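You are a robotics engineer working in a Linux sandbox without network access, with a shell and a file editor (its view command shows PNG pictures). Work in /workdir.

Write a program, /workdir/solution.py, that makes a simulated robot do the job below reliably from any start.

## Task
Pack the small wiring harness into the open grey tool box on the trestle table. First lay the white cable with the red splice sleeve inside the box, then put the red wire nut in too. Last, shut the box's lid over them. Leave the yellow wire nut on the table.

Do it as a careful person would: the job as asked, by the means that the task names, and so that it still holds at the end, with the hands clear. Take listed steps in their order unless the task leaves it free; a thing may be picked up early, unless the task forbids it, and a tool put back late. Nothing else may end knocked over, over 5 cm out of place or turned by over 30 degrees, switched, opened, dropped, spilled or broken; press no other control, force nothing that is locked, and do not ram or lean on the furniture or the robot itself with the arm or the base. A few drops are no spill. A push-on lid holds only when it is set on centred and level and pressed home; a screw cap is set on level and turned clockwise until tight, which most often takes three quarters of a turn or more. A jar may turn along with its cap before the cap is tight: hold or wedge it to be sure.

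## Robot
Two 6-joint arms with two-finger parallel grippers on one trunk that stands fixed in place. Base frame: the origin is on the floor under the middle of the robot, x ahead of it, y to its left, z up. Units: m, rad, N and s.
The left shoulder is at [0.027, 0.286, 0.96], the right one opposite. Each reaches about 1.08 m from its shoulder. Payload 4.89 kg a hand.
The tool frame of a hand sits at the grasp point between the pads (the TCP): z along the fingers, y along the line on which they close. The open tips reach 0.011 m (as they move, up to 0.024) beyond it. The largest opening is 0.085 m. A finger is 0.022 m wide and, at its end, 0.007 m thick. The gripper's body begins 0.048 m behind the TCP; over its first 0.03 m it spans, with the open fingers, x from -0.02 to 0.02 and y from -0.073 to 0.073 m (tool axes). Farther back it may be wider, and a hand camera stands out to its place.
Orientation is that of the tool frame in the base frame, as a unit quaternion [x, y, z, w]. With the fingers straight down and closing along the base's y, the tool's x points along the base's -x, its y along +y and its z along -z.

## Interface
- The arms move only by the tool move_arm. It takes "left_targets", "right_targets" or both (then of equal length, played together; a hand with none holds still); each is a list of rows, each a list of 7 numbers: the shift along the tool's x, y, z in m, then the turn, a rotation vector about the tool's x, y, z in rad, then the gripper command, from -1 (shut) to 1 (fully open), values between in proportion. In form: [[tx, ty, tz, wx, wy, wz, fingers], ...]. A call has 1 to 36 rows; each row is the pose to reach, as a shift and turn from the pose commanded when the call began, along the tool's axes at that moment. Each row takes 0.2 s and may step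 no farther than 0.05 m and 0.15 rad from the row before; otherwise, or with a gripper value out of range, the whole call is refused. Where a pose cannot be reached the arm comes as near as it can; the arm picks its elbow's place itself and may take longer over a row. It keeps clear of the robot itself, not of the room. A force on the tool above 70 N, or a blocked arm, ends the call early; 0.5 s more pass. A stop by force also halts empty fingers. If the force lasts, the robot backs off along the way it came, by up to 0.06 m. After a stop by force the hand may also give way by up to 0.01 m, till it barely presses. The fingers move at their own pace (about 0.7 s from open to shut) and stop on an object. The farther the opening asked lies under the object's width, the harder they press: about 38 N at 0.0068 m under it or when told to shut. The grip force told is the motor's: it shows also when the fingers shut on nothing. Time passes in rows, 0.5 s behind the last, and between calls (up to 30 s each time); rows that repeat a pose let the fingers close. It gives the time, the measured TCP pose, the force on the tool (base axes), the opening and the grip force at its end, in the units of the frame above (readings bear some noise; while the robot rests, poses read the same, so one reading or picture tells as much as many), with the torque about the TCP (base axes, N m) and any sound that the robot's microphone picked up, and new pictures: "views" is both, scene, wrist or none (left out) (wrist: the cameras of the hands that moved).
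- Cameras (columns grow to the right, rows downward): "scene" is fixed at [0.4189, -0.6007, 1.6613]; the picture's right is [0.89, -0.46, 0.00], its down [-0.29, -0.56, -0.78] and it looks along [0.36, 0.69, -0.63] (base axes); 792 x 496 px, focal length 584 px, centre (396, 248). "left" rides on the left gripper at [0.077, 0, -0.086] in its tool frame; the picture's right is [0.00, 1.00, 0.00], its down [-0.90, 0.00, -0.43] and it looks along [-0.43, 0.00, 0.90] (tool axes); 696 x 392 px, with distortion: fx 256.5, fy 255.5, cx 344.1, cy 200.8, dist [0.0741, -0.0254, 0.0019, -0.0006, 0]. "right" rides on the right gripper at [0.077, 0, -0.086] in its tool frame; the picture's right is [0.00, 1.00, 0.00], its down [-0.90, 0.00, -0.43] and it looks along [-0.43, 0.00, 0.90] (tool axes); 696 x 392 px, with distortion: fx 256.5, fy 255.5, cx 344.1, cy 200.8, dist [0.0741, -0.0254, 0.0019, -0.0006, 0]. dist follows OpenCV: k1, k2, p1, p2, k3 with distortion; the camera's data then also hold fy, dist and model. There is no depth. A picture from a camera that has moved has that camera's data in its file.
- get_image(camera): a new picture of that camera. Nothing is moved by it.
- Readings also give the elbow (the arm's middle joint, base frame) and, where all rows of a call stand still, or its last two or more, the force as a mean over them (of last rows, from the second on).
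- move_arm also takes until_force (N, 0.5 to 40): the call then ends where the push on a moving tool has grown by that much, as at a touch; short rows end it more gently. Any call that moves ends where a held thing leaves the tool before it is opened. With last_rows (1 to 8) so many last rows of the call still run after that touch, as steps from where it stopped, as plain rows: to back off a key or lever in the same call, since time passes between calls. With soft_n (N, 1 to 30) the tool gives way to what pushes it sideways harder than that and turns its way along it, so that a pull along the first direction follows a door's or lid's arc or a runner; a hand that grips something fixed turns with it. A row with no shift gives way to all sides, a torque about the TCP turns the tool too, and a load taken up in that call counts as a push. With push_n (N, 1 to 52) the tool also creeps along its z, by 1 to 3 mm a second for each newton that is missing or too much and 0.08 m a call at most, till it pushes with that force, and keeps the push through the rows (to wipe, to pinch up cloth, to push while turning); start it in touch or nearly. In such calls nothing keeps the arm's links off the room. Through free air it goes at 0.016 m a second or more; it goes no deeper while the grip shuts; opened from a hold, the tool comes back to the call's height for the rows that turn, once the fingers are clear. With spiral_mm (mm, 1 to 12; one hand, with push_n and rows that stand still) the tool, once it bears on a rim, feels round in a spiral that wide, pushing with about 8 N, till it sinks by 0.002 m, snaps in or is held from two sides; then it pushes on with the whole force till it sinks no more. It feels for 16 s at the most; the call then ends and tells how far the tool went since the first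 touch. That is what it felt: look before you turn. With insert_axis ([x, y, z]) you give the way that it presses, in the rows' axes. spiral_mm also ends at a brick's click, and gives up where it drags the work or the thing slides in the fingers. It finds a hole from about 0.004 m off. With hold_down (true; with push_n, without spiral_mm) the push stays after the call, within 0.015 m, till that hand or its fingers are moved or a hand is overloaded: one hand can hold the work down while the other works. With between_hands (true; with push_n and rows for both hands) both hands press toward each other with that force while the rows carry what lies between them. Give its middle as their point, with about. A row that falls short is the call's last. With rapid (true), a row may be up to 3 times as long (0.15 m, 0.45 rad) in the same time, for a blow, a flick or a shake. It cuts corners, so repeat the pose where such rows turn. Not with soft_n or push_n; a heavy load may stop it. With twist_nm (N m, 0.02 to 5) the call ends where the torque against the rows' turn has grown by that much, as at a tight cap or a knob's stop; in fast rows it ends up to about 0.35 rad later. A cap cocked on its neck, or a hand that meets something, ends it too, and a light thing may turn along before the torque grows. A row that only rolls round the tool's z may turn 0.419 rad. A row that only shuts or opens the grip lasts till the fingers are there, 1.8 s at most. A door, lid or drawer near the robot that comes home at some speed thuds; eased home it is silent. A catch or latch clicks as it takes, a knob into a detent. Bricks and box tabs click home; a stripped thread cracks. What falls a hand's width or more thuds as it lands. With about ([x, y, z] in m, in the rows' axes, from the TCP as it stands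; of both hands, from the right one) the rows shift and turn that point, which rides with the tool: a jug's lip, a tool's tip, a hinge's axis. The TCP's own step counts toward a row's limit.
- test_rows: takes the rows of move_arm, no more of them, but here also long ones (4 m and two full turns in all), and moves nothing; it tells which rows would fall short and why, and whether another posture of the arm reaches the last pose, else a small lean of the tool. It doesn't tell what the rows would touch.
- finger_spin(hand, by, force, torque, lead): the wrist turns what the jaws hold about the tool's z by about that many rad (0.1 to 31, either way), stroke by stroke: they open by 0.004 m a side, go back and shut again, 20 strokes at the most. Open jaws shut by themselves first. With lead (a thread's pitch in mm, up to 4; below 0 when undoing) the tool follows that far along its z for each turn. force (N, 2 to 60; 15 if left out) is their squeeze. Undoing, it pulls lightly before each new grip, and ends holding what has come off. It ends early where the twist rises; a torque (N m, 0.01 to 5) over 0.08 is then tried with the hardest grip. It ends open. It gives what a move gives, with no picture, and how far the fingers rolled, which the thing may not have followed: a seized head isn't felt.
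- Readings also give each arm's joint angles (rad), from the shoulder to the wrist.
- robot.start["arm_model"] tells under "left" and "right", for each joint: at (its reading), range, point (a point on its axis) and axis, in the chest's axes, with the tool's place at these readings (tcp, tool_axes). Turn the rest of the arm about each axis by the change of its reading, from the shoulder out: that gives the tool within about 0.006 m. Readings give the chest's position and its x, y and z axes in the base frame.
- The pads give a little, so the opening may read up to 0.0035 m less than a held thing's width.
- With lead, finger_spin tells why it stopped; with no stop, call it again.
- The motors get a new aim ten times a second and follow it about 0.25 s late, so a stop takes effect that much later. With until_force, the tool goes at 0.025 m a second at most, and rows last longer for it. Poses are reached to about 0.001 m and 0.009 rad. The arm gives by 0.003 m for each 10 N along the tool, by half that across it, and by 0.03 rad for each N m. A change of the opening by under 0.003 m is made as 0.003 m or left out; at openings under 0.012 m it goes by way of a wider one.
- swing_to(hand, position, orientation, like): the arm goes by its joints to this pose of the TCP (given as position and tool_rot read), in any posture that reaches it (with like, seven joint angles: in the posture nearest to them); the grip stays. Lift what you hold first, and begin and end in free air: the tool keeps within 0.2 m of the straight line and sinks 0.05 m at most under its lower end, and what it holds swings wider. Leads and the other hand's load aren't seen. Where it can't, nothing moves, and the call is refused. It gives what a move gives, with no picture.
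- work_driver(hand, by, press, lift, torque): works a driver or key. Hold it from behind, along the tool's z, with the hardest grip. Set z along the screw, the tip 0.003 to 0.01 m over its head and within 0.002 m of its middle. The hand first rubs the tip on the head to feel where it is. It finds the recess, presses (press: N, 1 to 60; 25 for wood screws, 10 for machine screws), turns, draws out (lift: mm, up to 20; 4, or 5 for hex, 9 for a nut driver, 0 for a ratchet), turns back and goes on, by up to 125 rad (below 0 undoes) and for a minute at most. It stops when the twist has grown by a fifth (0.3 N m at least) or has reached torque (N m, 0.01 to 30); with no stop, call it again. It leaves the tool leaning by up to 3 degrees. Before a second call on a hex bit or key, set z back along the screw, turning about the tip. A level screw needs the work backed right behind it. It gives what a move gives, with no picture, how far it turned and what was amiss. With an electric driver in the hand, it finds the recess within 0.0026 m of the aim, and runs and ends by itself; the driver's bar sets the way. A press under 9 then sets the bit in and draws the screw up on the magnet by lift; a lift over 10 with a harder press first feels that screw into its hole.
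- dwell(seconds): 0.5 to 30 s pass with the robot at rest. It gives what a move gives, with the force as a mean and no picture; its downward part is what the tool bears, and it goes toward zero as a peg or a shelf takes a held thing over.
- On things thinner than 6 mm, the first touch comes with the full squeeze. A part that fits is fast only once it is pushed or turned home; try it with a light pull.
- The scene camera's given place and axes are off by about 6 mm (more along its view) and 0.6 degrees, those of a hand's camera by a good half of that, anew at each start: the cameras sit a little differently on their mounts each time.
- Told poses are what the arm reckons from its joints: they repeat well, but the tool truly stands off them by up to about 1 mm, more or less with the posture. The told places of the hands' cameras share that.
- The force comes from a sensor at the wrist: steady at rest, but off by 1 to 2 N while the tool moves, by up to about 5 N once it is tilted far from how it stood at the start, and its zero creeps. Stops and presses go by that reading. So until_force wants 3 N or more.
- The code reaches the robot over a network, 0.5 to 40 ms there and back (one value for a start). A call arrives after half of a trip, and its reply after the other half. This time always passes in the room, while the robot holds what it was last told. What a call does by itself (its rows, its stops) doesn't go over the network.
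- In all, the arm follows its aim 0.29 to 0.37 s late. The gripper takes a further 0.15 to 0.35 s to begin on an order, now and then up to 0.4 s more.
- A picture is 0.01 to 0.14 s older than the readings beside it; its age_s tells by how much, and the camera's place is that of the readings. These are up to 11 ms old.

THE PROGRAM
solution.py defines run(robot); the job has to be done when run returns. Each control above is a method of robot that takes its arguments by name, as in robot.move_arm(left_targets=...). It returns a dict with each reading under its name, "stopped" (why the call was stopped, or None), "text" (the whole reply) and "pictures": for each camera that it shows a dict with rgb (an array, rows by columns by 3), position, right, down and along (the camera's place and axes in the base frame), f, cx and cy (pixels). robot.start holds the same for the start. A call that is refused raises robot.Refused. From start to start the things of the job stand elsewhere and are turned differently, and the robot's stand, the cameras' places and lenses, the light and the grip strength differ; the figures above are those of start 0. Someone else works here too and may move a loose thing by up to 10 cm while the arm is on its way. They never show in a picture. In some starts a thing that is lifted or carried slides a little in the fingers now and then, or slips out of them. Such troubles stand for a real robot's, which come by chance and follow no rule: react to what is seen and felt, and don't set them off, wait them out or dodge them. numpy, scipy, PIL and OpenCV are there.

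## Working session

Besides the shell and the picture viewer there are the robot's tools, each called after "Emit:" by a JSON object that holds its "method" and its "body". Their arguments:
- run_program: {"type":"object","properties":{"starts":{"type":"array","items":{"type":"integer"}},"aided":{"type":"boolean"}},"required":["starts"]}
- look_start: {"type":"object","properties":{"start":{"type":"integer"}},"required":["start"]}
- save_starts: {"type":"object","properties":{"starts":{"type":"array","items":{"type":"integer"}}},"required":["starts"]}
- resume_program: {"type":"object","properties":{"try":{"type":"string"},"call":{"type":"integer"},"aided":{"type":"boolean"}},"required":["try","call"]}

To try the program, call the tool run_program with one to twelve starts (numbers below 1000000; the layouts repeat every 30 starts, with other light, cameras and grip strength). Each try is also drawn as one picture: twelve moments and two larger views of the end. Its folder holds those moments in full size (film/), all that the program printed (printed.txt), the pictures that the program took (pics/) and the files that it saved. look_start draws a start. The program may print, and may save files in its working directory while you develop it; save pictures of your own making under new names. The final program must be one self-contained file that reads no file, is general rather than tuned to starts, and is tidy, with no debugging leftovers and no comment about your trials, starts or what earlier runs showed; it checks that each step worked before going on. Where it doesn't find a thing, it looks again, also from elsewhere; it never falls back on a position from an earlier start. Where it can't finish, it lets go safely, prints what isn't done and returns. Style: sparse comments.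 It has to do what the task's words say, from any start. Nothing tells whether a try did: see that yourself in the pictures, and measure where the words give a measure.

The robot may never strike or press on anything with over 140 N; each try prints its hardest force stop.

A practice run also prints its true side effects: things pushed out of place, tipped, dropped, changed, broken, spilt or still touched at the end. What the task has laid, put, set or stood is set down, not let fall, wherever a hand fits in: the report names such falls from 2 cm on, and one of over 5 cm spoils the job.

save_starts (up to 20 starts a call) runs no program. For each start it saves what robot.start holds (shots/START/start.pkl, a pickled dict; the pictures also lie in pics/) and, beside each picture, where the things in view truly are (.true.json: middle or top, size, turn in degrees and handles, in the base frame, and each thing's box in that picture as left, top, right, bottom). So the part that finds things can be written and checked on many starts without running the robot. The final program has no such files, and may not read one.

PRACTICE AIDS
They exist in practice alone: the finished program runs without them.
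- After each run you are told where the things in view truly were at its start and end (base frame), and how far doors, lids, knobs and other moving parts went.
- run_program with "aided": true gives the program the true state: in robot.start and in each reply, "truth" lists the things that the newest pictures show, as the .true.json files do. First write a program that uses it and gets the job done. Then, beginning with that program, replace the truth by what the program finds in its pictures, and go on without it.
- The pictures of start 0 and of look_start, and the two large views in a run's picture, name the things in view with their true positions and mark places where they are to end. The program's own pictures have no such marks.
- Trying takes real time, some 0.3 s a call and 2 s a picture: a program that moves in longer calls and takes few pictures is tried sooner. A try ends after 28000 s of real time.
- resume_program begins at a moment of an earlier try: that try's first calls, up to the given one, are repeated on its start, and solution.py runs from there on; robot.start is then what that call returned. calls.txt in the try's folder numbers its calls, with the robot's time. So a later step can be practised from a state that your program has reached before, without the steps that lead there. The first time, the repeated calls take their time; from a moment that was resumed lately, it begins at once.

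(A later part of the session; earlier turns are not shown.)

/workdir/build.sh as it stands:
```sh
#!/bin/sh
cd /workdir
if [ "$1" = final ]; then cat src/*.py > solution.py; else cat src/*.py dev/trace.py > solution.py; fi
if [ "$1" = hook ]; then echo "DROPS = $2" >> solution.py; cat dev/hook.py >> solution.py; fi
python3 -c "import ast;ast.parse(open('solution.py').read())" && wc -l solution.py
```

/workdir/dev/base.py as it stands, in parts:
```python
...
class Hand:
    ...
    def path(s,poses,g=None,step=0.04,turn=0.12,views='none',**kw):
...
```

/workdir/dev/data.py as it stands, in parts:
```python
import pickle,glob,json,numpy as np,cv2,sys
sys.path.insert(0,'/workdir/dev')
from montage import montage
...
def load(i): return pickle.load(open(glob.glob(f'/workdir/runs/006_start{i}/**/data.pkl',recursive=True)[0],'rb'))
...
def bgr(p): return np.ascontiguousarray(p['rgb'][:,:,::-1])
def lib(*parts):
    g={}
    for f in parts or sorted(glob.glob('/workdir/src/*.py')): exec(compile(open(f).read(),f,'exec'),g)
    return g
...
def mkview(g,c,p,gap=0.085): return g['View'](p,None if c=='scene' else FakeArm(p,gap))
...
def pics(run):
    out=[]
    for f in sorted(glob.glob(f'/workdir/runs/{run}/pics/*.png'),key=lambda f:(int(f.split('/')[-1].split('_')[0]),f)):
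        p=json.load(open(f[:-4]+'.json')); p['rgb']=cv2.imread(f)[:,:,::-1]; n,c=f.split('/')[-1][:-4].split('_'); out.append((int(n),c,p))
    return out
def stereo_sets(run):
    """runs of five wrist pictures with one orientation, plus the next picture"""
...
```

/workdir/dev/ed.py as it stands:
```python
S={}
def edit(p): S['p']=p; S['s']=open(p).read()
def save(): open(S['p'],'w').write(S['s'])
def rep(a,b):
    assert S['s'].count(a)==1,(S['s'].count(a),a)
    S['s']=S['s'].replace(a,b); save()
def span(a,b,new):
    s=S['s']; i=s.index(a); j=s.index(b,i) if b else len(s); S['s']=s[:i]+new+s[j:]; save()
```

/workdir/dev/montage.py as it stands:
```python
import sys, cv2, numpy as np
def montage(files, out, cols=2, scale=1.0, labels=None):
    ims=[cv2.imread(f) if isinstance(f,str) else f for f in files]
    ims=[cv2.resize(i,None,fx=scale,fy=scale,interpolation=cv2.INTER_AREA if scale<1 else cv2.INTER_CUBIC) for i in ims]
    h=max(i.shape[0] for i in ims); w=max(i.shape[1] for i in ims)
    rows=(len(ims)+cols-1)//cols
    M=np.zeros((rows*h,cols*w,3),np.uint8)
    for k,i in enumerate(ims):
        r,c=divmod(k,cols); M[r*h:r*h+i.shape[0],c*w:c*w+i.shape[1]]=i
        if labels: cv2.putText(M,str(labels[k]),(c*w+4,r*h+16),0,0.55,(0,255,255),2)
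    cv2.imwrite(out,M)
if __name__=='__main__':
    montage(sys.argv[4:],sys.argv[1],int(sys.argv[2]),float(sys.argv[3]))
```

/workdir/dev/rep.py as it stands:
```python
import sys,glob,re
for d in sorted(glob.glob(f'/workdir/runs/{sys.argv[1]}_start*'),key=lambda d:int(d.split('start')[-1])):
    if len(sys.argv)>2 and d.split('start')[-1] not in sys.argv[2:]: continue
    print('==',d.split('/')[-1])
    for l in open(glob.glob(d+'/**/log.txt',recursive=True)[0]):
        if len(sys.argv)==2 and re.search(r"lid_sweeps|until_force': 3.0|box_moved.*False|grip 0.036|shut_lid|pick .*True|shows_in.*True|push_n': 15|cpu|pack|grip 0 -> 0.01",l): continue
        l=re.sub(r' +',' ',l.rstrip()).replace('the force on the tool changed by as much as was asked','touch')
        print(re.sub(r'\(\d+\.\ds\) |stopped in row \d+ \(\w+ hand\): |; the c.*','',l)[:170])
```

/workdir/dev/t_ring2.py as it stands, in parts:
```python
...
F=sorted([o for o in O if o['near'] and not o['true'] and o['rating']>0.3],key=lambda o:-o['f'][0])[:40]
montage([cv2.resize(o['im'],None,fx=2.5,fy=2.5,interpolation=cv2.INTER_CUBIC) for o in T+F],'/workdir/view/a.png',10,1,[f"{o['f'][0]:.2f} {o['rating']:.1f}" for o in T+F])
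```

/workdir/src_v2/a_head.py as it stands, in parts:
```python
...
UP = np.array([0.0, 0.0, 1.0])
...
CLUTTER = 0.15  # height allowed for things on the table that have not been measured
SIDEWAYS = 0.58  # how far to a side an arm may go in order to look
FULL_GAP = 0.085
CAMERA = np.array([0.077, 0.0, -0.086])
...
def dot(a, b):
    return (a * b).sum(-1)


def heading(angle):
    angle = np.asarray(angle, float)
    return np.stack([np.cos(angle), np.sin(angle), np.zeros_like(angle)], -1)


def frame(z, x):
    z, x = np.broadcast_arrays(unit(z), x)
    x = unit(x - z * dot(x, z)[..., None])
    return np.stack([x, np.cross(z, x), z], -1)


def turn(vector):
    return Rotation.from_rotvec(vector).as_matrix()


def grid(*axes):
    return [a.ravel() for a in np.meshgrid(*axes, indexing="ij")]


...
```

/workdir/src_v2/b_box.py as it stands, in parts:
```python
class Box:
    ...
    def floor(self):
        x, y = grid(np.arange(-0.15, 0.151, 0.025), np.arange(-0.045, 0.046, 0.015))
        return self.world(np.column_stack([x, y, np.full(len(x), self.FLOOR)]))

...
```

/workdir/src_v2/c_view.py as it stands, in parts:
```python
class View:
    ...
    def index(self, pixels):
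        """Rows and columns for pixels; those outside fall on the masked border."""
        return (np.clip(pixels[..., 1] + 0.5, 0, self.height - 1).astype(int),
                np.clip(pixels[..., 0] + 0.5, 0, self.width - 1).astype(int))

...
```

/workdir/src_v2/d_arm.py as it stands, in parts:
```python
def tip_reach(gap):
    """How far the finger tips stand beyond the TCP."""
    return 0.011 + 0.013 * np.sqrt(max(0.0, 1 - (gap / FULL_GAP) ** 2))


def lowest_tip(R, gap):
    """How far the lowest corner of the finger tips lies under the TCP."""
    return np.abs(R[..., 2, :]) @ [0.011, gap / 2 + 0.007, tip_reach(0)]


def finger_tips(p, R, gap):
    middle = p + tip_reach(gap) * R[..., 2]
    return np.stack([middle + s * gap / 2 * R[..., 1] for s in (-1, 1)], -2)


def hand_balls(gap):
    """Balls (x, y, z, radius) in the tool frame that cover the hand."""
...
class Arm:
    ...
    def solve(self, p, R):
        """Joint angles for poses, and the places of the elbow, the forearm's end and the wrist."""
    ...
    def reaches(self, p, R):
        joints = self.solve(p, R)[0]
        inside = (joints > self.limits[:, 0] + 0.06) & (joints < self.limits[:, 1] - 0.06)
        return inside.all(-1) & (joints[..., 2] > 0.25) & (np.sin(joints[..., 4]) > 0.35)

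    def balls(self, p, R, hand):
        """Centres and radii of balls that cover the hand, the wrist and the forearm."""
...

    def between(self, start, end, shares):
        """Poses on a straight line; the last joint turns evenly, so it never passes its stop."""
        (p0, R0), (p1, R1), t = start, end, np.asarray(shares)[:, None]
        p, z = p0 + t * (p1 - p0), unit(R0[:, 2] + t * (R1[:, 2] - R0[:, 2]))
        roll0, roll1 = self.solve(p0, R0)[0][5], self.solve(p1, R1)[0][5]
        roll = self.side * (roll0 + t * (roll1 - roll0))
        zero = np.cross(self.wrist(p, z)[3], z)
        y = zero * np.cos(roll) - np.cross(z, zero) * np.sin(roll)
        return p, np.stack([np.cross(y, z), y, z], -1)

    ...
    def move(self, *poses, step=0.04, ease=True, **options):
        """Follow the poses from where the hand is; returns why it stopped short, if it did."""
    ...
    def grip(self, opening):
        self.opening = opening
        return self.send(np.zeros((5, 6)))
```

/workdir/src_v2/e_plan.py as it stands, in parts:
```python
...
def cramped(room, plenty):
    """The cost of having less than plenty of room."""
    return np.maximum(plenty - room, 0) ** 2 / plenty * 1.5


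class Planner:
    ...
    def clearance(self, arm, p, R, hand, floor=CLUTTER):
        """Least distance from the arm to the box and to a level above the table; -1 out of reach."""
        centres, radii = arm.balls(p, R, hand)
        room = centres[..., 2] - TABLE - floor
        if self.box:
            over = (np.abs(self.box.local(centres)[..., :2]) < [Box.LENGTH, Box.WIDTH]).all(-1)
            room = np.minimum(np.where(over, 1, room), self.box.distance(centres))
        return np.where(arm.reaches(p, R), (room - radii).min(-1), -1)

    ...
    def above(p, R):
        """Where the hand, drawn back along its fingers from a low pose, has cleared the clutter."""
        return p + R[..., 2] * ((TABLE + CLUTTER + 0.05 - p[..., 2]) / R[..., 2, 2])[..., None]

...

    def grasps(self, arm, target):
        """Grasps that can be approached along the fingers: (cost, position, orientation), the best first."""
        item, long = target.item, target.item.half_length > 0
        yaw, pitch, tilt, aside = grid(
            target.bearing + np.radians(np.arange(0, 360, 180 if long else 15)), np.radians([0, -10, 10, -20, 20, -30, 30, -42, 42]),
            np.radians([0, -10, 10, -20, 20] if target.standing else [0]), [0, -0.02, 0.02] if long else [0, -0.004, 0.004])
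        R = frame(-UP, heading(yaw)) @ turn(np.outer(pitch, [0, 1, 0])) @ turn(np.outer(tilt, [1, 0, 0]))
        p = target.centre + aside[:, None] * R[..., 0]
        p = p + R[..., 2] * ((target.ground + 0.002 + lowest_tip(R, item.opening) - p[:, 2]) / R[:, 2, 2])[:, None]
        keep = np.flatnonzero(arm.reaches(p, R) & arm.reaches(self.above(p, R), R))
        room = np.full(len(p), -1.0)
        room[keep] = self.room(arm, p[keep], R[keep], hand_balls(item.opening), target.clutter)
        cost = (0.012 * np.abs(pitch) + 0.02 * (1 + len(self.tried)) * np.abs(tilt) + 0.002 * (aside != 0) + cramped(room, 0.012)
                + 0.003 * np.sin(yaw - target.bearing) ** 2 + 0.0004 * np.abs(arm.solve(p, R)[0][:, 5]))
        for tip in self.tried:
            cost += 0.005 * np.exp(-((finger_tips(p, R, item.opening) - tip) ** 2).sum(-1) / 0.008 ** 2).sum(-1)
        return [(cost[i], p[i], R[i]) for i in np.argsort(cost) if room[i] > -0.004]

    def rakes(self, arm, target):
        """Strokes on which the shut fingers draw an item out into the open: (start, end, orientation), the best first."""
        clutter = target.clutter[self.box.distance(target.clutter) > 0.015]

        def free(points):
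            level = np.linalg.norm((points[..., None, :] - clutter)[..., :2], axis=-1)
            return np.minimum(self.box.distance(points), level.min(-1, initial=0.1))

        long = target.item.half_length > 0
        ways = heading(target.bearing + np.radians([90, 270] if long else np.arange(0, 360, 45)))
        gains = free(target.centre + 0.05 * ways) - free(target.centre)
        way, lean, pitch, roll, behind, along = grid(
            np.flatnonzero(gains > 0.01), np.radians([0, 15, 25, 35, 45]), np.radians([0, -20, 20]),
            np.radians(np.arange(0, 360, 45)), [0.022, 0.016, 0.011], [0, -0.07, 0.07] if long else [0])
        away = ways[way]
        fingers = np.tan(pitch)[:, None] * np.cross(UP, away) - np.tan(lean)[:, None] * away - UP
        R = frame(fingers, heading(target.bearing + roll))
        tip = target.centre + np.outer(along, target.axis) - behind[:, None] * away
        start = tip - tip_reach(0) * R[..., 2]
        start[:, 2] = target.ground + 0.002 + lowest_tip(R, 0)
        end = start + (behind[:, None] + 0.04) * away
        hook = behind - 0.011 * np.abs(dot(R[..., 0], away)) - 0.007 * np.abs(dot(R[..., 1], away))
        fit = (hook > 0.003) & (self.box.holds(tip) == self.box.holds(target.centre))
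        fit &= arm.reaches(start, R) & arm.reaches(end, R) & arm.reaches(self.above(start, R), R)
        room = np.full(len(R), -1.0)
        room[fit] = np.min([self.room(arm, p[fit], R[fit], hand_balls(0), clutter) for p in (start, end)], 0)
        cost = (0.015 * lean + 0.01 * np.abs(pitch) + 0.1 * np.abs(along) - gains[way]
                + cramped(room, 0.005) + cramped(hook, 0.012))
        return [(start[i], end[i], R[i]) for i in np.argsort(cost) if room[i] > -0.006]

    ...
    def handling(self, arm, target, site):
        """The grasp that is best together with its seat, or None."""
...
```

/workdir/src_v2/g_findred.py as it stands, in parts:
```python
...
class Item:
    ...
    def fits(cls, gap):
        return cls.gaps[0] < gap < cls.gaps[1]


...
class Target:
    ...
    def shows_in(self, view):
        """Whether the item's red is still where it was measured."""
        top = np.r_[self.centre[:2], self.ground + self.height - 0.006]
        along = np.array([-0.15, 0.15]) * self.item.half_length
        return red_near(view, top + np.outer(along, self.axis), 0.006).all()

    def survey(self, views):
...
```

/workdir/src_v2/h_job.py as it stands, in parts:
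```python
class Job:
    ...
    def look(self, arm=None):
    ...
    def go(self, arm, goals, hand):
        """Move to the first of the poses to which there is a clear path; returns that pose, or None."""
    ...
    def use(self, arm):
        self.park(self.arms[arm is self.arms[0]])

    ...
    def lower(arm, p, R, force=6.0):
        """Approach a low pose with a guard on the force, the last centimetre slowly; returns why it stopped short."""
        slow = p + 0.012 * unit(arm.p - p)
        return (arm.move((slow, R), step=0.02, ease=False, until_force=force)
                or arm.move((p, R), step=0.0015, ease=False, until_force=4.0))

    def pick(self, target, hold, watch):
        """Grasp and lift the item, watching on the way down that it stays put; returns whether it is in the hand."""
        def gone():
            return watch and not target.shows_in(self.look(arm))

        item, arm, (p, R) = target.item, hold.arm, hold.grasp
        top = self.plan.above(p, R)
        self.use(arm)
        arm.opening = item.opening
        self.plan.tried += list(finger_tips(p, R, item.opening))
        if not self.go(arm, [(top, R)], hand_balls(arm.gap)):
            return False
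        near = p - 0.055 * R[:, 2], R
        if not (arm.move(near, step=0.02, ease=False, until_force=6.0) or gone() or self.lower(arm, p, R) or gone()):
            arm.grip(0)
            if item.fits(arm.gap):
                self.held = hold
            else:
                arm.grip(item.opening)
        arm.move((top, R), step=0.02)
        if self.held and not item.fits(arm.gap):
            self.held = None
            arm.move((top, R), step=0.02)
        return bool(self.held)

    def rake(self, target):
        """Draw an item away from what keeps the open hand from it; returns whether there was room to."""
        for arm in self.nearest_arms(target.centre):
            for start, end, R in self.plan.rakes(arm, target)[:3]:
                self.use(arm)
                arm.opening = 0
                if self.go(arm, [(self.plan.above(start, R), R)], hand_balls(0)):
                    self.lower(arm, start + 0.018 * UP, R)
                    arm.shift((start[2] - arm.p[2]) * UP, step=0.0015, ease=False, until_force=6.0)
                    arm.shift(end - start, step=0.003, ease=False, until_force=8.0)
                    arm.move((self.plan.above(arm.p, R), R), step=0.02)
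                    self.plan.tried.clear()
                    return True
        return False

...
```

```bash
cd /workdir && python3 - <<'E'
import sys; sys.path.insert(0,'dev')
from ed import *
edit('src/e_plan.py')
span('    def grasps(self, arm, target):','    def rakes(self','''    def grasps(self, arm, target):
        """Grasps that can be approached along the fingers: (cost, position, orientation), the best first."""
        item, long = target.item, target.item.half_length > 0
        yaw, pitch, tilt, aside = grid(
            target.bearing + np.radians(np.arange(0, 360, 180 if long else 15)),
            np.radians([0, -10, 10, -20, 20, -30, 30, -42, 42]),
            np.radians([0, -10, 10, -20, 20] if target.standing else [0]),
            [0, -0.02, 0.02] if long else [0, -0.004, 0.004, -0.007, 0.007])
        R = frame(-UP, heading(yaw)) @ turn(np.outer(pitch, [0, 1, 0])) @ turn(np.outer(tilt, [1, 0, 0]))
        waist = np.r_[target.centre[:2], target.ground + min(target.height / 2, 0.01)]
        p = waist + aside[:, None] * R[..., 0]
        p = p + R[..., 2] * ((target.ground + 0.001 + lowest_tip(R, item.opening) - p[:, 2]) / R[:, 2, 2])[:, None]
        # A short item whose middle is not well between the pads is squeezed out of them.
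        cover = np.where(long, 1, np.minimum(0.011 - np.abs(aside), tip_reach(0) - dot(waist - p, R[..., 2])))
        fit = (cover > 0) & arm.reaches(p, R) & arm.reaches(self.above(p, R), R)
        room = np.full(len(p), -1.0)
        room[fit] = self.room(arm, p[fit], R[fit], hand_balls(item.opening), target.clutter)
        cost = (0.012 * np.abs(pitch) + 0.02 * (1 + len(self.tried)) * np.abs(tilt) + 0.1 * np.abs(aside)
                + cramped(room, 0.012) + 1.5 * cramped(cover, 0.007)
                + 0.003 * np.sin(yaw - target.bearing) ** 2 + 0.0004 * np.abs(arm.solve(p, R)[0][:, 5]))
        for tip in self.tried:
            cost += 0.005 * np.exp(-((finger_tips(p, R, item.opening) - tip) ** 2).sum(-1) / 0.008 ** 2).sum(-1)
        return [(cost[i], p[i], R[i]) for i in np.argsort(cost) if room[i] > -0.004]

''')
E
./build.sh; cat > dev/t_breadth.py <<'E'
from data import *
g=lib(); np.set_printoptions(precision=3,suppress=True,linewidth=220)
class Rb: start=pickle.load(open('/workdir/shots/7/start.pkl','rb'))
arm=g['Arm'](Rb,'left'); hb=g['hand_balls'](0.036)
for x in (0.4,0.6,0.8,1.0):
    out=[]
    for y in (0.1,0.25,0.35,0.45,0.55):
        R=g['frame'](-g['UP'],[-1,0,0]); p=np.array([x,y,0.8]); c,r=arm.balls(p,R,hb); out.append((np.abs(c[:,1])+r).max())
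    print(x,np.array(out))
y=np.array([-0.99,0.07,-0.15]); z=np.array([0.09,-0.51,-0.85]); R=g['frame'](z,np.cross(y,z))
c,r=arm.balls(np.array([0.7567,0.3367,0.9796]),R,hb); print((np.abs(c[:,1])+r).max())
E
cd dev; python3 t_breadth.py; cat lay.py | head -30; python3 lay.py
```

```text
1310 solution.py
0.4 [0.414 0.464 0.532 0.589 0.646]
0.6 [0.397 0.46  0.541 0.617 0.69 ]
0.8 [0.388 0.459 0.545 0.628 0.71 ]
1.0 [0.389 0.458 0.547 0.634 0.721]
0.6339578436023653
from data import *
def alltruth(i):
    T={}
    for c in ('scene','left','right'):
        for t in json.load(open(f'/workdir/shots/{i%30}/pics/000_{c}.true.json'))['things']: T.setdefault(t['name'],t)
    return T
if __name__=='__main__':
  for i in range(30):
    T=alltruth(i); b,c,n=T['tool box'],T['sleeved cable splice'],T['wire nut']
    print(f"{i:2d} box {b['centre'][:2]} {b['yaw']:.0f} | cable {c['centre'][:2]} {c['yaw']:.0f} | nut {n['centre'][:2]} {n['yaw']:.0f}")
 0 box [0.889, -0.047] 4 | cable [0.391, 0.118] 92 | nut [0.671, 0.273] 99
 1 box [0.69, -0.1] -90 | cable [0.665, 0.39] 48 | nut [0.982, 0.312] -93
 2 box [0.733, -0.158] 84 | cable [0.71, 0.304] -104 | nut [1.045, 0.362] 39
 3 box [0.74, -0.2] -90 | cable [0.758, 0.26] 152 | nut [0.884, 0.238] -138
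 4 box [0.74, -0.1] -90 | cable [0.792, 0.269] 124 | nut [0.88, 0.221] 137
 5 box [0.701, -0.197] -86 | cable [0.703, 0.284] 98 | nut [0.832, 0.144] -82
 6 box [0.69, -0.15] -90 | cable [0.742, 0.322] 12 | nut [0.996, 0.285] -8
 7 box [0.69, -0.15] -90 | cable [0.686, 0.339] 125 | nut [0.977, 0.232] 70
 8 box [0.736, -0.089] 99 | cable [0.664, 0.354] -54 | nut [0.889, 0.26] -123
 9 box [0.708, -0.14] 91 | cable [0.724, 0.197] -93 | nut [0.835, 0.197] 173
10 box [0.69, -0.1] -90 | cable [0.683, 0.442] 26 | nut [0.823, 0.177] -147
11 box [0.69, -0.15] -90 | cable [0.696, 0.166] -104 | nut [0.942, 0.12] 63
12 box [0.69, -0.15] -90 | cable [0.748, 0.293] -68 | nut [0.968, 0.183] 112
13 box [0.706, -0.188] 86 | cable [0.735, 0.283] -110 | nut [0.879, 0.079] 116
14 box [0.717, -0.06] 82 | cable [0.782, 0.384] 161 | nut [0.886, 0.254] 3
15 box [0.74, -0.2] -90 | cable [0.754, 0.307] -92 | nut [1.008, 0.127] 148
16 box [0.69, -0.1] -90 | cable [0.679, 0.226] 143 | nut [0.952, 0.205] -23
17 box [0.677, -0.261] 89 | cable [0.641, 0.108] -37 | nut [0.974, 0.116] 152
18 box [0.74, -0.2] -90 | cable [0.745, 0.273] 107 | nut [0.888, 0.21] 96
19 box [0.686, -0.113] 86 | cable [0.63, 0.319] 30 | nut [0.823, 0.208] -100
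20 box [0.892, 0.022] -170 | cable [0.421, -0.016] 77 | nut [0.53, 0.311] 137
21 box [0.861, -0.032] 5 | cable [0.452, -0.062] -50 | nut [0.501, 0.143] 64
22 box [0.69, -0.15] -90 | cable [0.641, 0.314] -156 | nut [0.964, 0.166] 84
23 box [0.74, -0.15] -90 | cable [0.7, 0.359] 100 | nut [1.038, 0.303] 3
24 box [0.667, -0.342] -96 | cable [0.711, 0.023] -48 | nut [0.967, 0.183] -76
25 box [0.747, -0.077] 92 | cable [0.763, 0.423] -27 | nut [1.035, 0.341] 99
26 box [0.718, -0.24] -83 | cable [0.734, 0.217] 51 | nut [1.001, 0.092] 164
27 box [0.692, -0.284] 88 | cable [0.692, 0.15] -117 | nut [0.97, 0.379] 41
28 box [0.674, -0.117] 89 | cable [0.723, 0.295] 169 | nut [0.945, 0.13] -49
29 box [0.691, -0.065] -92 | cable [0.723, 0.443] -21 | nut [0.957, 0.193] -78
```

```bash
cd /workdir && python3 - <<'E'
import sys; sys.path.insert(0,'dev')
from ed import *
edit('src/d_arm.py')
rep('''    def between(self, start, end, shares):''','''    def sprawl(self, p, R):
        """How far to a side the arm stands out."""
        centres, radii = self.balls(p, R, np.array([[0, 0, 0, 0.05], [*CAMERA, 0.04]]))
        return (np.abs(centres[..., 1]) + radii).max(-1)

    def between(self, start, end, shares):''')
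edit('src/a_head.py')
rep("SIDEWAYS = 0.58  # how far to a side an arm may go in order to look","SIDEWAYS = 0.58  # farther to a side than this there may be a wall")
edit('src/e_plan.py')
rep('''        centres, radii = arm.balls(p, R, hand)
        fit = (np.abs(centres[..., 1]) + radii).max(1) < SIDEWAYS
''','''        fit = arm.sprawl(p, R) < SIDEWAYS
''')
rep('''    def grasps(self, arm, target):''','''    def overreach(self, arm, p, R):
        """The cost of standing out farther to a side, on the way to low poses, than an upright hand would."""
        needed = np.maximum(SIDEWAYS, np.abs(p[:, 1]) + 0.21)
        return 0.6 * np.maximum(arm.sprawl(self.above(p, R), R) - needed, 0)

    def grasps(self, arm, target):''')
rep('''                + cramped(room, 0.012) + 1.5 * cramped(cover, 0.007)
''','''                + cramped(room, 0.012) + 1.5 * cramped(cover, 0.007) + self.overreach(arm, p, R)
''')
rep('''                + cramped(room, 0.005) + cramped(hook, 0.012))''','''                + cramped(room, 0.005) + cramped(hook, 0.012) + 0.3 * self.overreach(arm, start, R))''')
E
./build.sh; ls dev; sed -n 1,60p dev/t_plan.py 2>/dev/null
```

```text
1319 solution.py
base.py
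brief.py
collect.py
data.py
e1.py
ed.py
fake.py
hook.py
kin.py
lay.py
montage.py
rep.py
sets.py
t1.py
t_box.py
t_box2.py
t_box3.py
t_box4.py
t_breadth.py
t_ends.py
t_env.py
t_feat.py
t_feat2.py
t_fp.py
t_grasp.py
t_hand.py
t_hard.py
t_lying.py
t_mc.py
t_moved.py
t_near.py
t_old.py
t_plan.py
t_plan2.py
t_rake.py
t_rate.py
t_rate2.py
t_red.py
t_rel2.py
t_relief.py
t_ring.py
t_ring2.py
t_seat.py
t_tri.py
t_wall.py
t_wire.py
t_yel.py
tab.py
trace.py
from data import *
import time
from fake import Fake
g=lib(); np.set_printoptions(precision=3,suppress=True,linewidth=200)
for i in STARTS:
    d=load(i); T=d['truth']; b=T['tool box']; P=g['Planner'](); P.box=g['Box'](*b['centre'][:2],np.radians(b['yaw']))
    R=Fake(i%30); arms=[g['Arm'](R,n,[]) for n in ('left','right')]; arm=arms[0]
    for name,item in (('sleeved cable splice',g['Cable']),('wire nut',g['Nut'])):
        V=[mkview(g,c,p) for t,c,p in d['pics'] if t==name]; c=np.array(T[name]['centre'])
        t0=time.time()
        M=[g['best_near'](item,v,P.box,c,0.025) for v in V]; t=g['Target'](item,[m[1] for m in M if m],P.box); t.survey(V)
        t1=time.time(); G=P.grasps(arm,t); t2=time.time()
        p,Rr,room=G[0]; line=t.centre+np.linspace(-1,1,15)[:,None]*item.half_length*t.axis
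        hand=np.vstack([g['hand_balls'](0.036),np.column_stack([(line-p)@Rr,np.full(15,0.012)])])
        S=P.seats(arm,t,(p,Rr),hand,np.zeros((0,3)))
        print(i,name[:4],sum(bool(m) for m in M),'err',((t.centre-c)*1000).round(1),len(G),'z',Rr[:,2].round(2),'y',Rr[:,1].round(2),'room %.1f'%(room*1000),'seats',len(S),P.box.local(S[0][2]) if S else '','t %.1f %.1f %.1f'%(t1-t0,t2-t1,time.time()-t2))
    for a in arms:
        t0=time.time(); W=P.lid_sweeps(a); print('   lid',a.name,len(W),(round(W[0][0],4),P.box.local(W[0][1][-1][0]),W[0][1][0][1][:,2],W[0][1][-1][1][:,2]) if W else '',round(time.time()-t0,1))
```

```bash
cd /workdir && cat > dev/t_hold.py <<'E'
from data import *
import re,time,os
np.set_printoptions(precision=3,suppress=True,linewidth=220)
old=lib(*sorted(glob.glob('/workdir/src_v2/*.py'))); new=lib()
def targets(g,run):
    l=[l for l in open(f'/workdir/runs/{run}/log.txt') if 'find_box' in l][0]
    m=re.search(r'\) \[(.*?)\] (\S+)',l); box=g['Box'](*map(float,m.group(1).split()),np.radians(float(m.group(2))))
    for S in stereo_sets(run):
        V=[mkview(g,c,p) for n,c,p in S]
        for item in (g['Nut'],):
            s=sorted(g['sightings'](item,V[0],box),key=lambda s:np.linalg.norm(s.patch.middle-[344,180]))
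            if not s or np.linalg.norm(s[0].patch.middle-[344,180])>70: continue
            M=list(filter(None,[g['best_near'](item,v,box,s[0].place,0.025) for v in V]))
            if len(M)<4: continue
            t=g['Target'](item,[m.patch for m in M],box)
            if t.miss>0.004 or abs(t.ground-0.775)>0.01: continue
            t.survey(V[:5]); yield S[0][0],box,t
if __name__=='__main__':
  for run in sys.argv[1:]:
    class Rb: start=pickle.load(open(f'/workdir/shots/{int(run.split("start")[1])%30}/start.pkl','rb'))
    for k,(n,box,t) in enumerate(targets(new,run)):
        if k>2: break
        out=f'{run} {n} {t.centre[:2]} {"S" if t.standing else "L"}'
        for g in (old,new):
            pl=g['Planner'](); pl.box=box; t0=time.time(); hs=[]
            for name in ('left','right'):
                if all(h.cost>0.025 for h in hs): hs+=filter(None,[pl.handling(g['Arm'](Rb,name),t,(box.floor(),np.zeros((0,3))))])
            if not hs: out+=' | none'; continue
            h=min(hs,key=lambda h:h.cost); p,R=h.grasp; w=(np.r_[t.centre[:2],t.ground+min(t.height/2,.01)]-p)@R
            room=pl.room(h.arm,p[None],R[None],g['hand_balls'](0.036),t.clutter)[0]
            out+=f' | {h.arm.name[0]} c{h.cost*1000:.0f} p{np.degrees(np.arcsin(R[2,0])):.0f} t{np.degrees(np.arcsin(R[2,1])):.0f} x{w[0]*1000:.0f} d{24-w[2]*1000:.1f} room{room*1000:.0f} {time.time()-t0:.1f}s'
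        print(out,flush=True)
E
cd dev; A=$(ls ../runs | grep -E '^(014|015|016|021)_' | tr '\n' ' '); B=$(echo $A | cut -d' ' -f1-13); C=$(echo $A | cut -d' ' -f14-); (python3 t_hold.py $B > /tmp/h1.txt 2>&1 &  python3 t_hold.py $C > /tmp/h2.txt 2>&1; wait); cat /tmp/h1.txt /tmp/h2.txt
```

```text
014_start132 54 [0.968 0.183] S | l c11 p-10 t0 x4 d6.8 room8 3.2s | l c9 p-10 t0 x4 d7.9 room8 2.7s
014_start132 76 [0.966 0.091] S | l c10 p-10 t-10 x-0 d1.7 room10 3.7s | l c14 p-10 t-10 x7 d4.2 room14 1.4s
014_start133 52 [0.879 0.079] S | l c15 p10 t0 x1 d6.1 room11 3.5s | l c15 p10 t0 x-0 d7.2 room11 4.3s
014_start135 52 [1.009 0.127] S | l c21 p-20 t0 x-1 d4.2 room2 2.5s | l c21 p-20 t0 x0 d5.6 room2 1.0s
014_start135 77 [1.008 0.127] S | l c25 p-20 t0 x3 d5.7 room1 2.1s | l c22 p-20 t-9 x7 d3.8 room4 1.8s
014_start135 100 [1.008 0.127] S | l c17 p-20 t0 x3 d5.7 room4 2.7s | l c16 p-20 t0 x4 d7.0 room4 1.5s
014_start137 104 [0.975 0.115] S | l c23 p-10 t10 x4 d2.4 room7 2.9s | l c21 p20 t0 x-4 d7.0 room6 2.7s
014_start138 41 [0.888 0.209] S | l c14 p-20 t0 x-5 d2.8 room8 2.6s | l c14 p-10 t0 x-4 d6.5 room6 3.6s
014_start138 78 [0.887 0.209] S | l c19 p-30 t9 x-5 d-4.7 room10 2.0s | l c18 p0 t0 x-7 d9.0 room3 1.2s
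014_start139 78 [0.823 0.208] S | l c12 p0 t0 x0 d8.0 room11 2.9s | l c12 p0 t0 x0 d9.0 room10 3.1s
015_start142 52 [0.965 0.166] S | l c12 p-10 t0 x3 d6.8 room6 4.4s | l c11 p-10 t0 x4 d7.9 room6 2.1s
015_start143 109 [1.037 0.304] S | l c15 p-20 t-9 x-1 d-0.2 room7 3.3s | l c14 p-20 t0 x4 d7.0 room6 2.7s
015_start145 51 [1.035 0.34 ] S | l c22 p-20 t0 x-1 d4.0 room7 4.9s | l c19 p-20 t0 x4 d7.0 room10 2.2s
015_start146 53 [1.001 0.092] S | l c35 p-20 t0 x4 d5.8 room-2 1.7s | l c33 p-20 t0 x4 d7.0 room-2 1.1s
015_start148 51 [0.945 0.129] S | l c19 p-10 t0 x4 d6.8 room6 2.8s | l c17 p-10 t0 x4 d7.9 room6 2.8s
015_start149 52 [0.956 0.194] S | l c12 p-10 t0 x3 d6.8 room6 4.4s | l c11 p-10 t0 x4 d7.9 room6 3.6s
016_start150 113 [0.671 0.273] S | r c11 p-20 t-9 x-1 d-0.3 room10 13.3s | r c15 p-20 t0 x-0 d5.6 room6 11.5s
016_start153 81 [0.884 0.239] S | l c9 p-10 t0 x-0 d6.1 room8 2.0s | l c9 p-10 t0 x-4 d6.5 room9 2.1s
016_start153 111 [0.739 0.11 ] L | l c2 p0 t0 x0 d5.5 room36 0.8s | l c2 p0 t0 x0 d6.5 room35 1.0s
016_start161 80 [0.943 0.12 ] S | l c25 p-10 t-10 x3 d2.4 room2 3.5s | l c20 p-10 t-10 x7 d4.2 room5 3.3s
016_start161 110 [0.715 0.292] L | l c2 p0 t0 x0 d5.5 room36 0.6s | l c2 p0 t0 x0 d6.5 room35 0.8s
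016_start164 82 [0.885 0.254] S | l c17 p0 t0 x-4 d8.0 room8 2.4s | l c16 p0 t0 x-4 d9.0 room7 2.5s
016_start164 147 [0.59  0.335] S | l c13 p10 t0 x1 d6.0 room37 4.9s | l c13 p10 t0 x-0 d7.2 room36 4.7s
016_start164 168 [0.59  0.335] S | l c18 p30 t0 x2 d1.5 room8 2.7s | l c21 p0 t0 x0 d9.0 room6 2.7s
016_start171 89 [0.501 0.143] S | r c21 p-30 t0 x-6 d-0.3 room5 7.8s | r c17 p0 t0 x-7 d9.0 room4 4.2s
021_start180 57 [0.671 0.273] S | r c11 p0 t-20 x0 d-1.1 room8 11.5s | r c15 p-20 t0 x0 d5.6 room6 8.1s
021_start180 88 [0.769 0.256] L | none | none
021_start180 112 [0.783 0.24 ] S | none | none
021_start190 52 [0.823 0.176] S | l c3 p0 t0 x0 d8.0 room10 3.5s | l c3 p0 t0 x-4 d9.0 room12 2.6s
021_start200 51 [0.53  0.312] S | l c19 p-10 t0 x-5 d5.4 room3 8.7s | l c15 p0 t0 x7 d9.0 room5 4.3s
021_start200 75 [0.53  0.312] S | l c24 p0 t-20 x0 d-1.0 room2 4.9s | l c23 p0 t0 x7 d9.0 room1 5.9s
021_start201 55 [0.501 0.142] S | r c17 p30 t0 x5 d-0.3 room7 7.1s | r c15 p-10 t0 x-7 d6.0 room6 7.6s
021_start205 80 [1.033 0.341] S | l c23 p-20 t0 x3 d5.7 room8 3.5s | l c20 p-20 t0 x4 d7.0 room8 2.7s
021_start209 78 [0.957 0.192] S | l c15 p-10 t-10 x-1 d1.7 room6 3.6s | l c13 p-10 t0 x4 d7.9 room5 3.1s
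```

```bash
cd /workdir && python3 - <<'E'
import sys; sys.path.insert(0,'dev')
from ed import *
edit('src/e_plan.py')
rep("np.minimum(0.011 - np.abs(aside), tip_reach(0)","np.minimum(0.01 - np.abs(aside), tip_reach(0)")
E
python3 dev/rep.py 021 200 | cut -c1-200 | sed -n 12,30p; python3 - <<'E'
import sys; sys.path.insert(0,'/workdir/dev')
from data import *
P={n:p for n,c,p in pics('021_start200') if c!='scene'}
ks=sorted(P); i=ks.index(75); print(ks)
sel=[51,ks[i-2],ks[i-1],ks[i+6]]
ims=[cv2.convertScaleAbs(bgr(P[k]),alpha=1.4) for k in sel]
for k,im in zip(sel,ims): cv2.putText(im,str(k),(5,20),0,0.7,(0,255,0),2)
cv2.imwrite('view/a.png',np.vstack([np.hstack(ims[i:i+2]) for i in range(0,4,2)]))
E
```

```text
[ 88.0] grip 0.036 -> 0.036 [0.8182 0.0106 0.805 ]
[ 91.1] set_down True local [0.075 0. 0.03 ] z [ 0. 0. -1.] y [ 0.64 -0.76 0. ] cost 2.2
[ 91.1] pack the cable [ 0.0752 -0.0021 0.026 ]
[ 95.0] look_at [0.5268 0.3096 0.782 ] 0 left 2570
[ 107.0] measure the red wire nut [0.5301 0.3118 0.7819] r 0.91 yaw 147 ground 0.775 miss 0.5 pts 4866 ERR [ 0.1 0.8 -6.1]
[ 107.0] handling left [0.5305 0.3195 0.8025] z [-0.01 -0.17 -0.98] y [ 1. -0.05 0. ] cost 20.0
[ 126.0] shows_in True
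[ 130.9] shows_in False
[ 134.1] pick False left gap 0.0367
[ 137.0] look_at [0.5301 0.3118 0.7819] 0 left 2552
[ 148.9] measure the red wire nut [0.5305 0.3117 0.782 ] r 1.00 yaw 142 ground 0.775 miss 0.5 pts 4665 ERR [ 0.5 0.7 -6. ]
[ 148.9] handling left [0.5334 0.3188 0.8025] z [-0.07 -0.16 -0.98] y [ 0.92 -0.39 0. ] cost 38.7
[ 148.9] handling right none
[ 178.0] grip 0 -> 0.0231 [0.5338 0.3195 0.8027]
[ 181.2] pick True left gap 0.0231
[ 186.5] box_moved False [0.8926 0.0239] 190.2 err [0.616 1.9035] 0.2
[ 200.2] grip 0.036 -> 0.0357 [ 0.8673 -0.0063 0.8046]
[ 203.3] set_down True local [0.0304 0.0246 0.0316] z [ 0.14 -0.1 -0.98] y [0.57 0.82 0. ] cost 7.2
[ 203.3] pack the red wire nut [0.0248 0.0314 0.026 ]
[0, 2, 5, 8, 11, 16, 18, 21, 23, 25, 28, 32, 35, 41, 49, 51, 54, 56, 58, 61, 63, 67, 71, 75, 77, 79, 81, 83, 86, 97, 104, 108]
```

View /workdir/view/a.png

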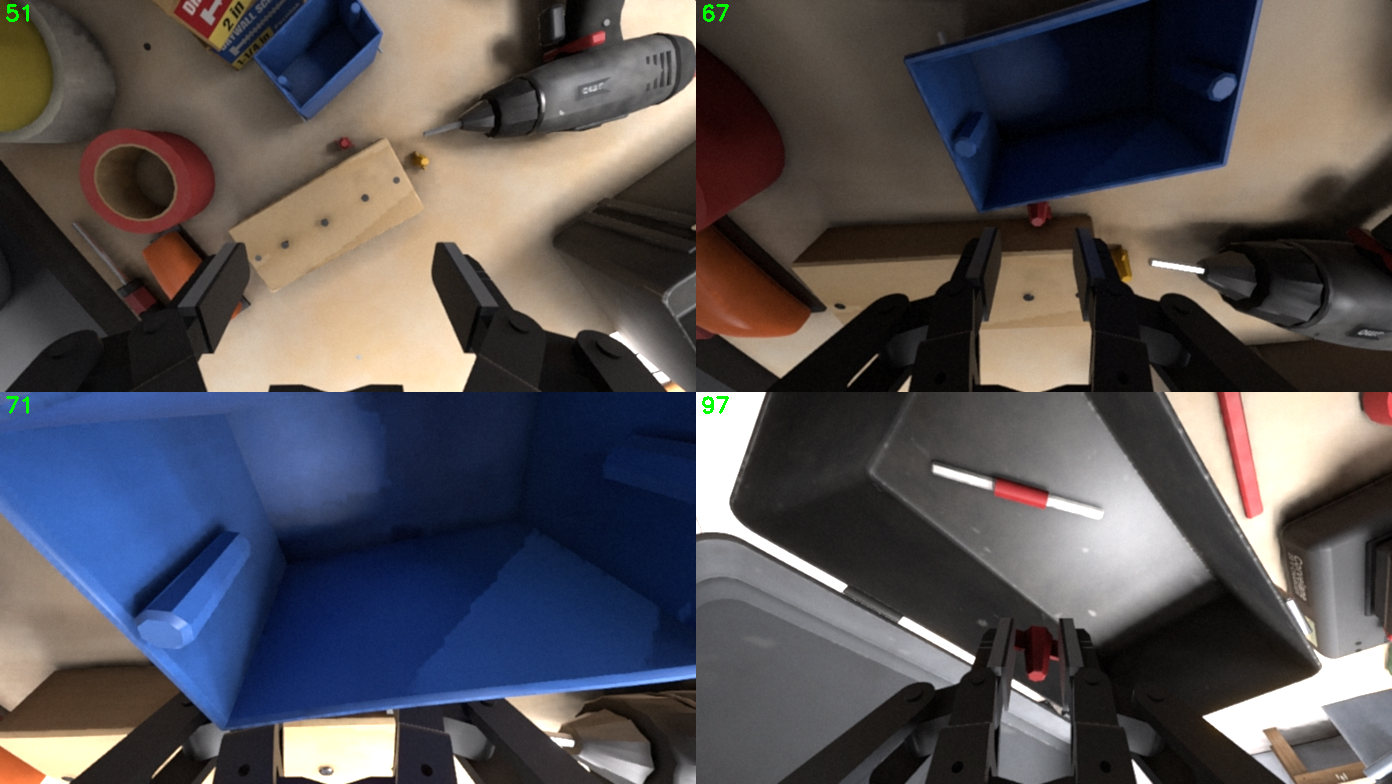

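```bash
cd /workdir && python3 - <<'E'
import sys; sys.path.insert(0,'dev')
from ed import *
edit('src/h_job.py')
span('    def pick(self, target, hold, watch):','    def rake(self','''    def pick(self, target, hold, watch):
        """Grasp and lift the item, watching on the way down that it stays put; returns whether it is in the hand."""
        def gone():
            return "gone" if watch and not target.shows_in(self.look(arm)) else None

        item, arm, (p, R) = target.item, hold.arm, hold.grasp
        top, near = (self.plan.above(p, R), R), (p - 0.055 * R[:, 2], R)
        self.use(arm)
        arm.opening, stopped = item.opening, "no way"
        if self.go(arm, [top], hand_balls(arm.gap)):
            stopped = arm.move(near, step=0.02, ease=False, until_force=6.0) or gone() or self.lower(arm, p, R) or gone()
            if not stopped:
                arm.grip(0)
                self.held = hold if item.fits(arm.gap) else None
                if not self.held:
                    arm.grip(item.opening)
            if arm.move(top, step=0.02):
                arm.move(top, step=0.02)
        if not item.fits(arm.gap):
            self.held = None
        if stopped != "gone":
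            self.plan.tried += list(finger_tips(p, R, item.opening))
        return bool(self.held)

''')
E
./build.sh
```

```text
1318 solution.py
```

Emit:
{"method": "run_program", "body": {"starts": [180,206,197,191,198,203], "aided": true}}

```text
start 180: the program ran to its end; ended at 241 s after 81 calls; force stops 0; side effects: none; picture: runs/022_start180/film.png
truly, at the start (base frame, m): sleeved cable splice middle [0.391, 0.118, 0.78], turned 92.0 degrees; tool box middle [0.889, -0.047, 0.836], turned 4.0 degrees; wire nut middle [0.671, 0.273, 0.788], turned 99.0 degrees; tool box lid middle [0.876, 0.127, 0.992], turned to 105.0 degrees (shut 0.0, open 105.0)
truly, at the end (base frame, m): tool box middle [0.894, -0.044, 0.836], turned 3.0 degrees; tool box lid middle [0.894, -0.045, 0.942], turned to -0.0 degrees (shut 0.0, open 105.0); mesh tape roll middle [0.34, 0.48, 0.851], turned 90.0 degrees
truly, parts that move: tool box lid turns from 0 (shut) to 105 (open) degrees: 105 at the start, -0 to 105 on the way, -0 at the end; screw gun chuck turns from 0 (shut) to 360 (open) degrees: -0 at the start, -0 to -0 on the way, -0 at the end; second cleat screw slides from 0 (shut) to 10 (open) mm: 0 at the start, 0 to 0 on the way, 0 at the end; first cleat screw slides from 0 (shut) to 10 (open) mm: 0 at the start, 0 to 0 on the way, 0 at the end; third cleat screw slides from 0 (shut) to 16 (open) mm: -0 at the start, -0 to -0 on the way, -0 at the end; screw gun trigger slides from 0 (shut) to 8 (open) mm: -0 at the start, -0 to -0 on the way, -0 at the end; pack five release button turns from 0 (shut) to 12 (open) degrees: -0 at the start, -0 to -0 on the way, -0 at the end; screw gun direction switch slides from 0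 (shut) to 8 (open) mm: 0 at the start, 0 to 0 on the way, 0 at the end

start 206: the program ran to its end; ended at 343 s after 139 calls; force stops 0; side effects: none; picture: runs/022_start206/film.png
truly, at the start (base frame, m): sleeved cable splice middle [0.734, 0.217, 0.78], turned 51.0 degrees; tool box middle [0.718, -0.24, 0.836], turned -83.0 degrees; wire nut middle [1.001, 0.092, 0.788], turned 164.0 degrees; tool box lid middle [0.891, -0.219, 0.992], turned to 105.0 degrees (shut 0.0, open 105.0)
truly, at the end (base frame, m): sleeved cable splice middle [0.705, -0.165, 0.784], turned 67.0 degrees; tool box middle [0.718, -0.24, 0.836], turned -83.0 degrees; wire nut middle [0.727, -0.337, 0.792], turned 88.0 degrees; tool box lid middle [0.717, -0.24, 0.942], turned to -0.0 degrees (shut 0.0, open 105.0)
truly, parts that move: tool box lid turns from 0 (shut) to 105 (open) degrees: 105 at the start, -0 to 105 on the way, -0 at the end; screw gun chuck turns from 0 (shut) to 360 (open) degrees: -0 at the start, -0 to -0 on the way, -0 at the end; screw gun direction switch slides from 0 (shut) to 8 (open) mm: 0 at the start, 0 to 0 on the way, 0 at the end; screw gun trigger slides from 0 (shut) to 8 (open) mm: -0 at the start, -0 to -0 on the way, -0 at the end; pack five release button turns from 0 (shut) to 12 (open) degrees: -0 at the start, -0 to -0 on the way, -0 at the end; third cleat screw slides from 0 (shut) to 16 (open) mm: -0 at the start, -0 to -0 on the way, -0 at the end; first cleat screw slides from 0 (shut) to 10 (open) mm: 0 at the start, 0 to 0 on the way, 0 at the end; second cleat screw slides from 0 (shut) to 10 (open) mm: 0 at the start, 0 to 0 on the way, 0 at the end

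start 197: the program ran to its end; ended at 242 s after 98 calls; force stops 0; side effects: none; picture: runs/022_start197/film.png
truly, at the start (base frame, m): sleeved cable splice middle [0.641, 0.108, 0.78], turned -37.0 degrees; tool box middle [0.677, -0.261, 0.836], turned 89.0 degrees; wire nut middle [0.974, 0.116, 0.788], turned 152.0 degrees; tool box lid middle [0.502, -0.258, 0.992], turned to 105.0 degrees (shut 0.0, open 105.0)
truly, at the end (base frame, m): sleeved cable splice middle [0.664, -0.259, 0.784], turned -121.0 degrees; tool box middle [0.677, -0.261, 0.836], turned 89.0 degrees; wire nut middle [0.633, -0.183, 0.792], turned 61.0 degrees; tool box lid middle [0.678, -0.261, 0.942], turned to -0.0 degrees (shut 0.0, open 105.0)
truly, parts that move: tool box lid turns from 0 (shut) to 105 (open) degrees: 105 at the start, -0 to 105 on the way, -0 at the end; screw gun chuck turns from 0 (shut) to 360 (open) degrees: -0 at the start, -0 to -0 on the way, -0 at the end; screw gun direction switch slides from 0 (shut) to 8 (open) mm: 0 at the start, 0 to 0 on the way, 0 at the end; screw gun trigger slides from 0 (shut) to 8 (open) mm: -0 at the start, -0 to -0 on the way, -0 at the end; third cleat screw slides from 0 (shut) to 16 (open) mm: -0 at the start, -0 to -0 on the way, -0 at the end; second cleat screw slides from 0 (shut) to 10 (open) mm: 0 at the start, 0 to 0 on the way, 0 at the end; first cleat screw slides from 0 (shut) to 10 (open) mm: 0 at the start, 0 to 0 on the way, 0 at the end; pack five release button turns from 0 (shut) to 12 (open) degrees: -0 at the start, -0 to -0 on the way, -0 at the end

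start 191: the program ran to its end; ended at 392 s after 158 calls; force stops 0; side effects: none; picture: runs/022_start191/film.png
truly, at the start (base frame, m): sleeved cable splice middle [0.696, 0.166, 0.78], turned -104.0 degrees; tool box middle [0.69, -0.15, 0.836], turned -90.0 degrees; wire nut middle [0.942, 0.12, 0.788], turned 63.0 degrees; tool box lid middle [0.865, -0.15, 0.992], turned to 105.0 degrees (shut 0.0, open 105.0)
truly, at the end (base frame, m): sleeved cable splice middle [0.692, -0.073, 0.784], turned -120.0 degrees; tool box middle [0.689, -0.15, 0.836], turned -90.0 degrees; wire nut middle [0.707, -0.198, 0.792], turned -57.0 degrees; tool box lid middle [0.688, -0.15, 0.942], turned to -0.0 degrees (shut 0.0, open 105.0)
truly, parts that move: tool box lid turns from 0 (shut) to 105 (open) degrees: 105 at the start, -0 to 105 on the way, -0 at the end; screw gun chuck turns from 0 (shut) to 360 (open) degrees: -0 at the start, -0.2 to -0 on the way, -0.2 at the end; screw gun direction switch slides from 0 (shut) to 8 (open) mm: 0 at the start, 0 to 0 on the way, 0 at the end; screw gun trigger slides from 0 (shut) to 8 (open) mm: -0 at the start, -0 to -0 on the way, -0 at the end; pack five release button turns from 0 (shut) to 12 (open) degrees: -0 at the start, -0 to -0 on the way, -0 at the end; third cleat screw slides from 0 (shut) to 16 (open) mm: -0 at the start, -0 to -0 on the way, -0 at the end; second cleat screw slides from 0 (shut) to 10 (open) mm: 0 at the start, 0 to 0 on the way, 0 at the end; first cleat screw slides from 0 (shut) to 10 (open) mm: 0 at the start, 0 to 0 on the way, 0 at the end

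start 198: the program ran to its end; ended at 253 s after 100 calls; force stops 0; side effects: none; picture: runs/022_start198/film.png
truly, at the start (base frame, m): sleeved cable splice middle [0.745, 0.273, 0.78], turned 107.0 degrees; tool box middle [0.74, -0.2, 0.836], turned -90.0 degrees; wire nut middle [0.888, 0.21, 0.788], turned 96.0 degrees; tool box lid middle [0.915, -0.2, 0.992], turned to 105.0 degrees (shut 0.0, open 105.0)
truly, at the end (base frame, m): sleeved cable splice middle [0.739, -0.128, 0.784], turned -120.0 degrees; tool box middle [0.739, -0.2, 0.836], turned -90.0 degrees; wire nut middle [0.753, -0.229, 0.792], turned 125.0 degrees; tool box lid middle [0.738, -0.2, 0.942], turned to -0.0 degrees (shut 0.0, open 105.0)
truly, parts that move: tool box lid turns from 0 (shut) to 105 (open) degrees: 105 at the start, -0 to 105 on the way, -0 at the end; screw gun chuck turns from 0 (shut) to 360 (open) degrees: -0 at the start, -0 to -0 on the way, -0 at the end; screw gun direction switch slides from 0 (shut) to 8 (open) mm: 0 at the start, 0 to 0 on the way, 0 at the end; screw gun trigger slides from 0 (shut) to 8 (open) mm: -0 at the start, -0 to -0 on the way, -0 at the end; third cleat screw slides from 0 (shut) to 16 (open) mm: -0 at the start, -0 to -0 on the way, -0 at the end; second cleat screw slides from 0 (shut) to 10 (open) mm: 0 at the start, 0 to 0 on the way, 0 at the end; first cleat screw slides from 0 (shut) to 10 (open) mm: 0 at the start, 0 to 0 on the way, 0 at the end; pack five release button turns from 0 (shut) to 12 (open) degrees: -0 at the start, -0 to -0 on the way, -0 at the end

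start 203: the program ran to its end; ended at 218 s after 78 calls; force stops 0; side effects: none; picture: runs/022_start203/film.png
truly, at the start (base frame, m): sleeved cable splice middle [0.7, 0.359, 0.78], turned 100.0 degrees; tool box middle [0.74, -0.15, 0.836], turned -90.0 degrees; wire nut middle [1.038, 0.303, 0.788], turned 3.0 degrees; tool box lid middle [0.915, -0.15, 0.992], turned to 105.0 degrees (shut 0.0, open 105.0)
truly, at the end (base frame, m): sleeved cable splice middle [0.736, -0.093, 0.784], turned 61.0 degrees; tool box middle [0.74, -0.15, 0.836], turned -90.0 degrees; wire nut middle [0.751, -0.194, 0.792], turned -69.0 degrees; tool box lid middle [0.739, -0.15, 0.942], turned to -0.0 degrees (shut 0.0, open 105.0)
truly, parts that move: tool box lid turns from 0 (shut) to 105 (open) degrees: 105 at the start, -0 to 105 on the way, -0 at the end; screw gun chuck turns from 0 (shut) to 360 (open) degrees: -0 at the start, -0 to -0 on the way, -0 at the end; second cleat screw slides from 0 (shut) to 10 (open) mm: 0 at the start, 0 to 0 on the way, 0 at the end; third cleat screw slides from 0 (shut) to 16 (open) mm: -0 at the start, -0 to -0 on the way, -0 at the end; first cleat screw slides from 0 (shut) to 10 (open) mm: 0 at the start, 0 to 0 on the way, 0 at the end; table charger switch turns from 0 (shut) to 52 (open) degrees: -0 at the start, -0 to -0 on the way, -0 at the end; pack five release button turns from 0 (shut) to 12 (open) degrees: -0 at the start, -0 to -0 on the way, -0 at the end; screw gun trigger slides from 0 (shut) to 8 (open) mm: -0 at the start, -0 to -0 on the way, -0 at the end
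```

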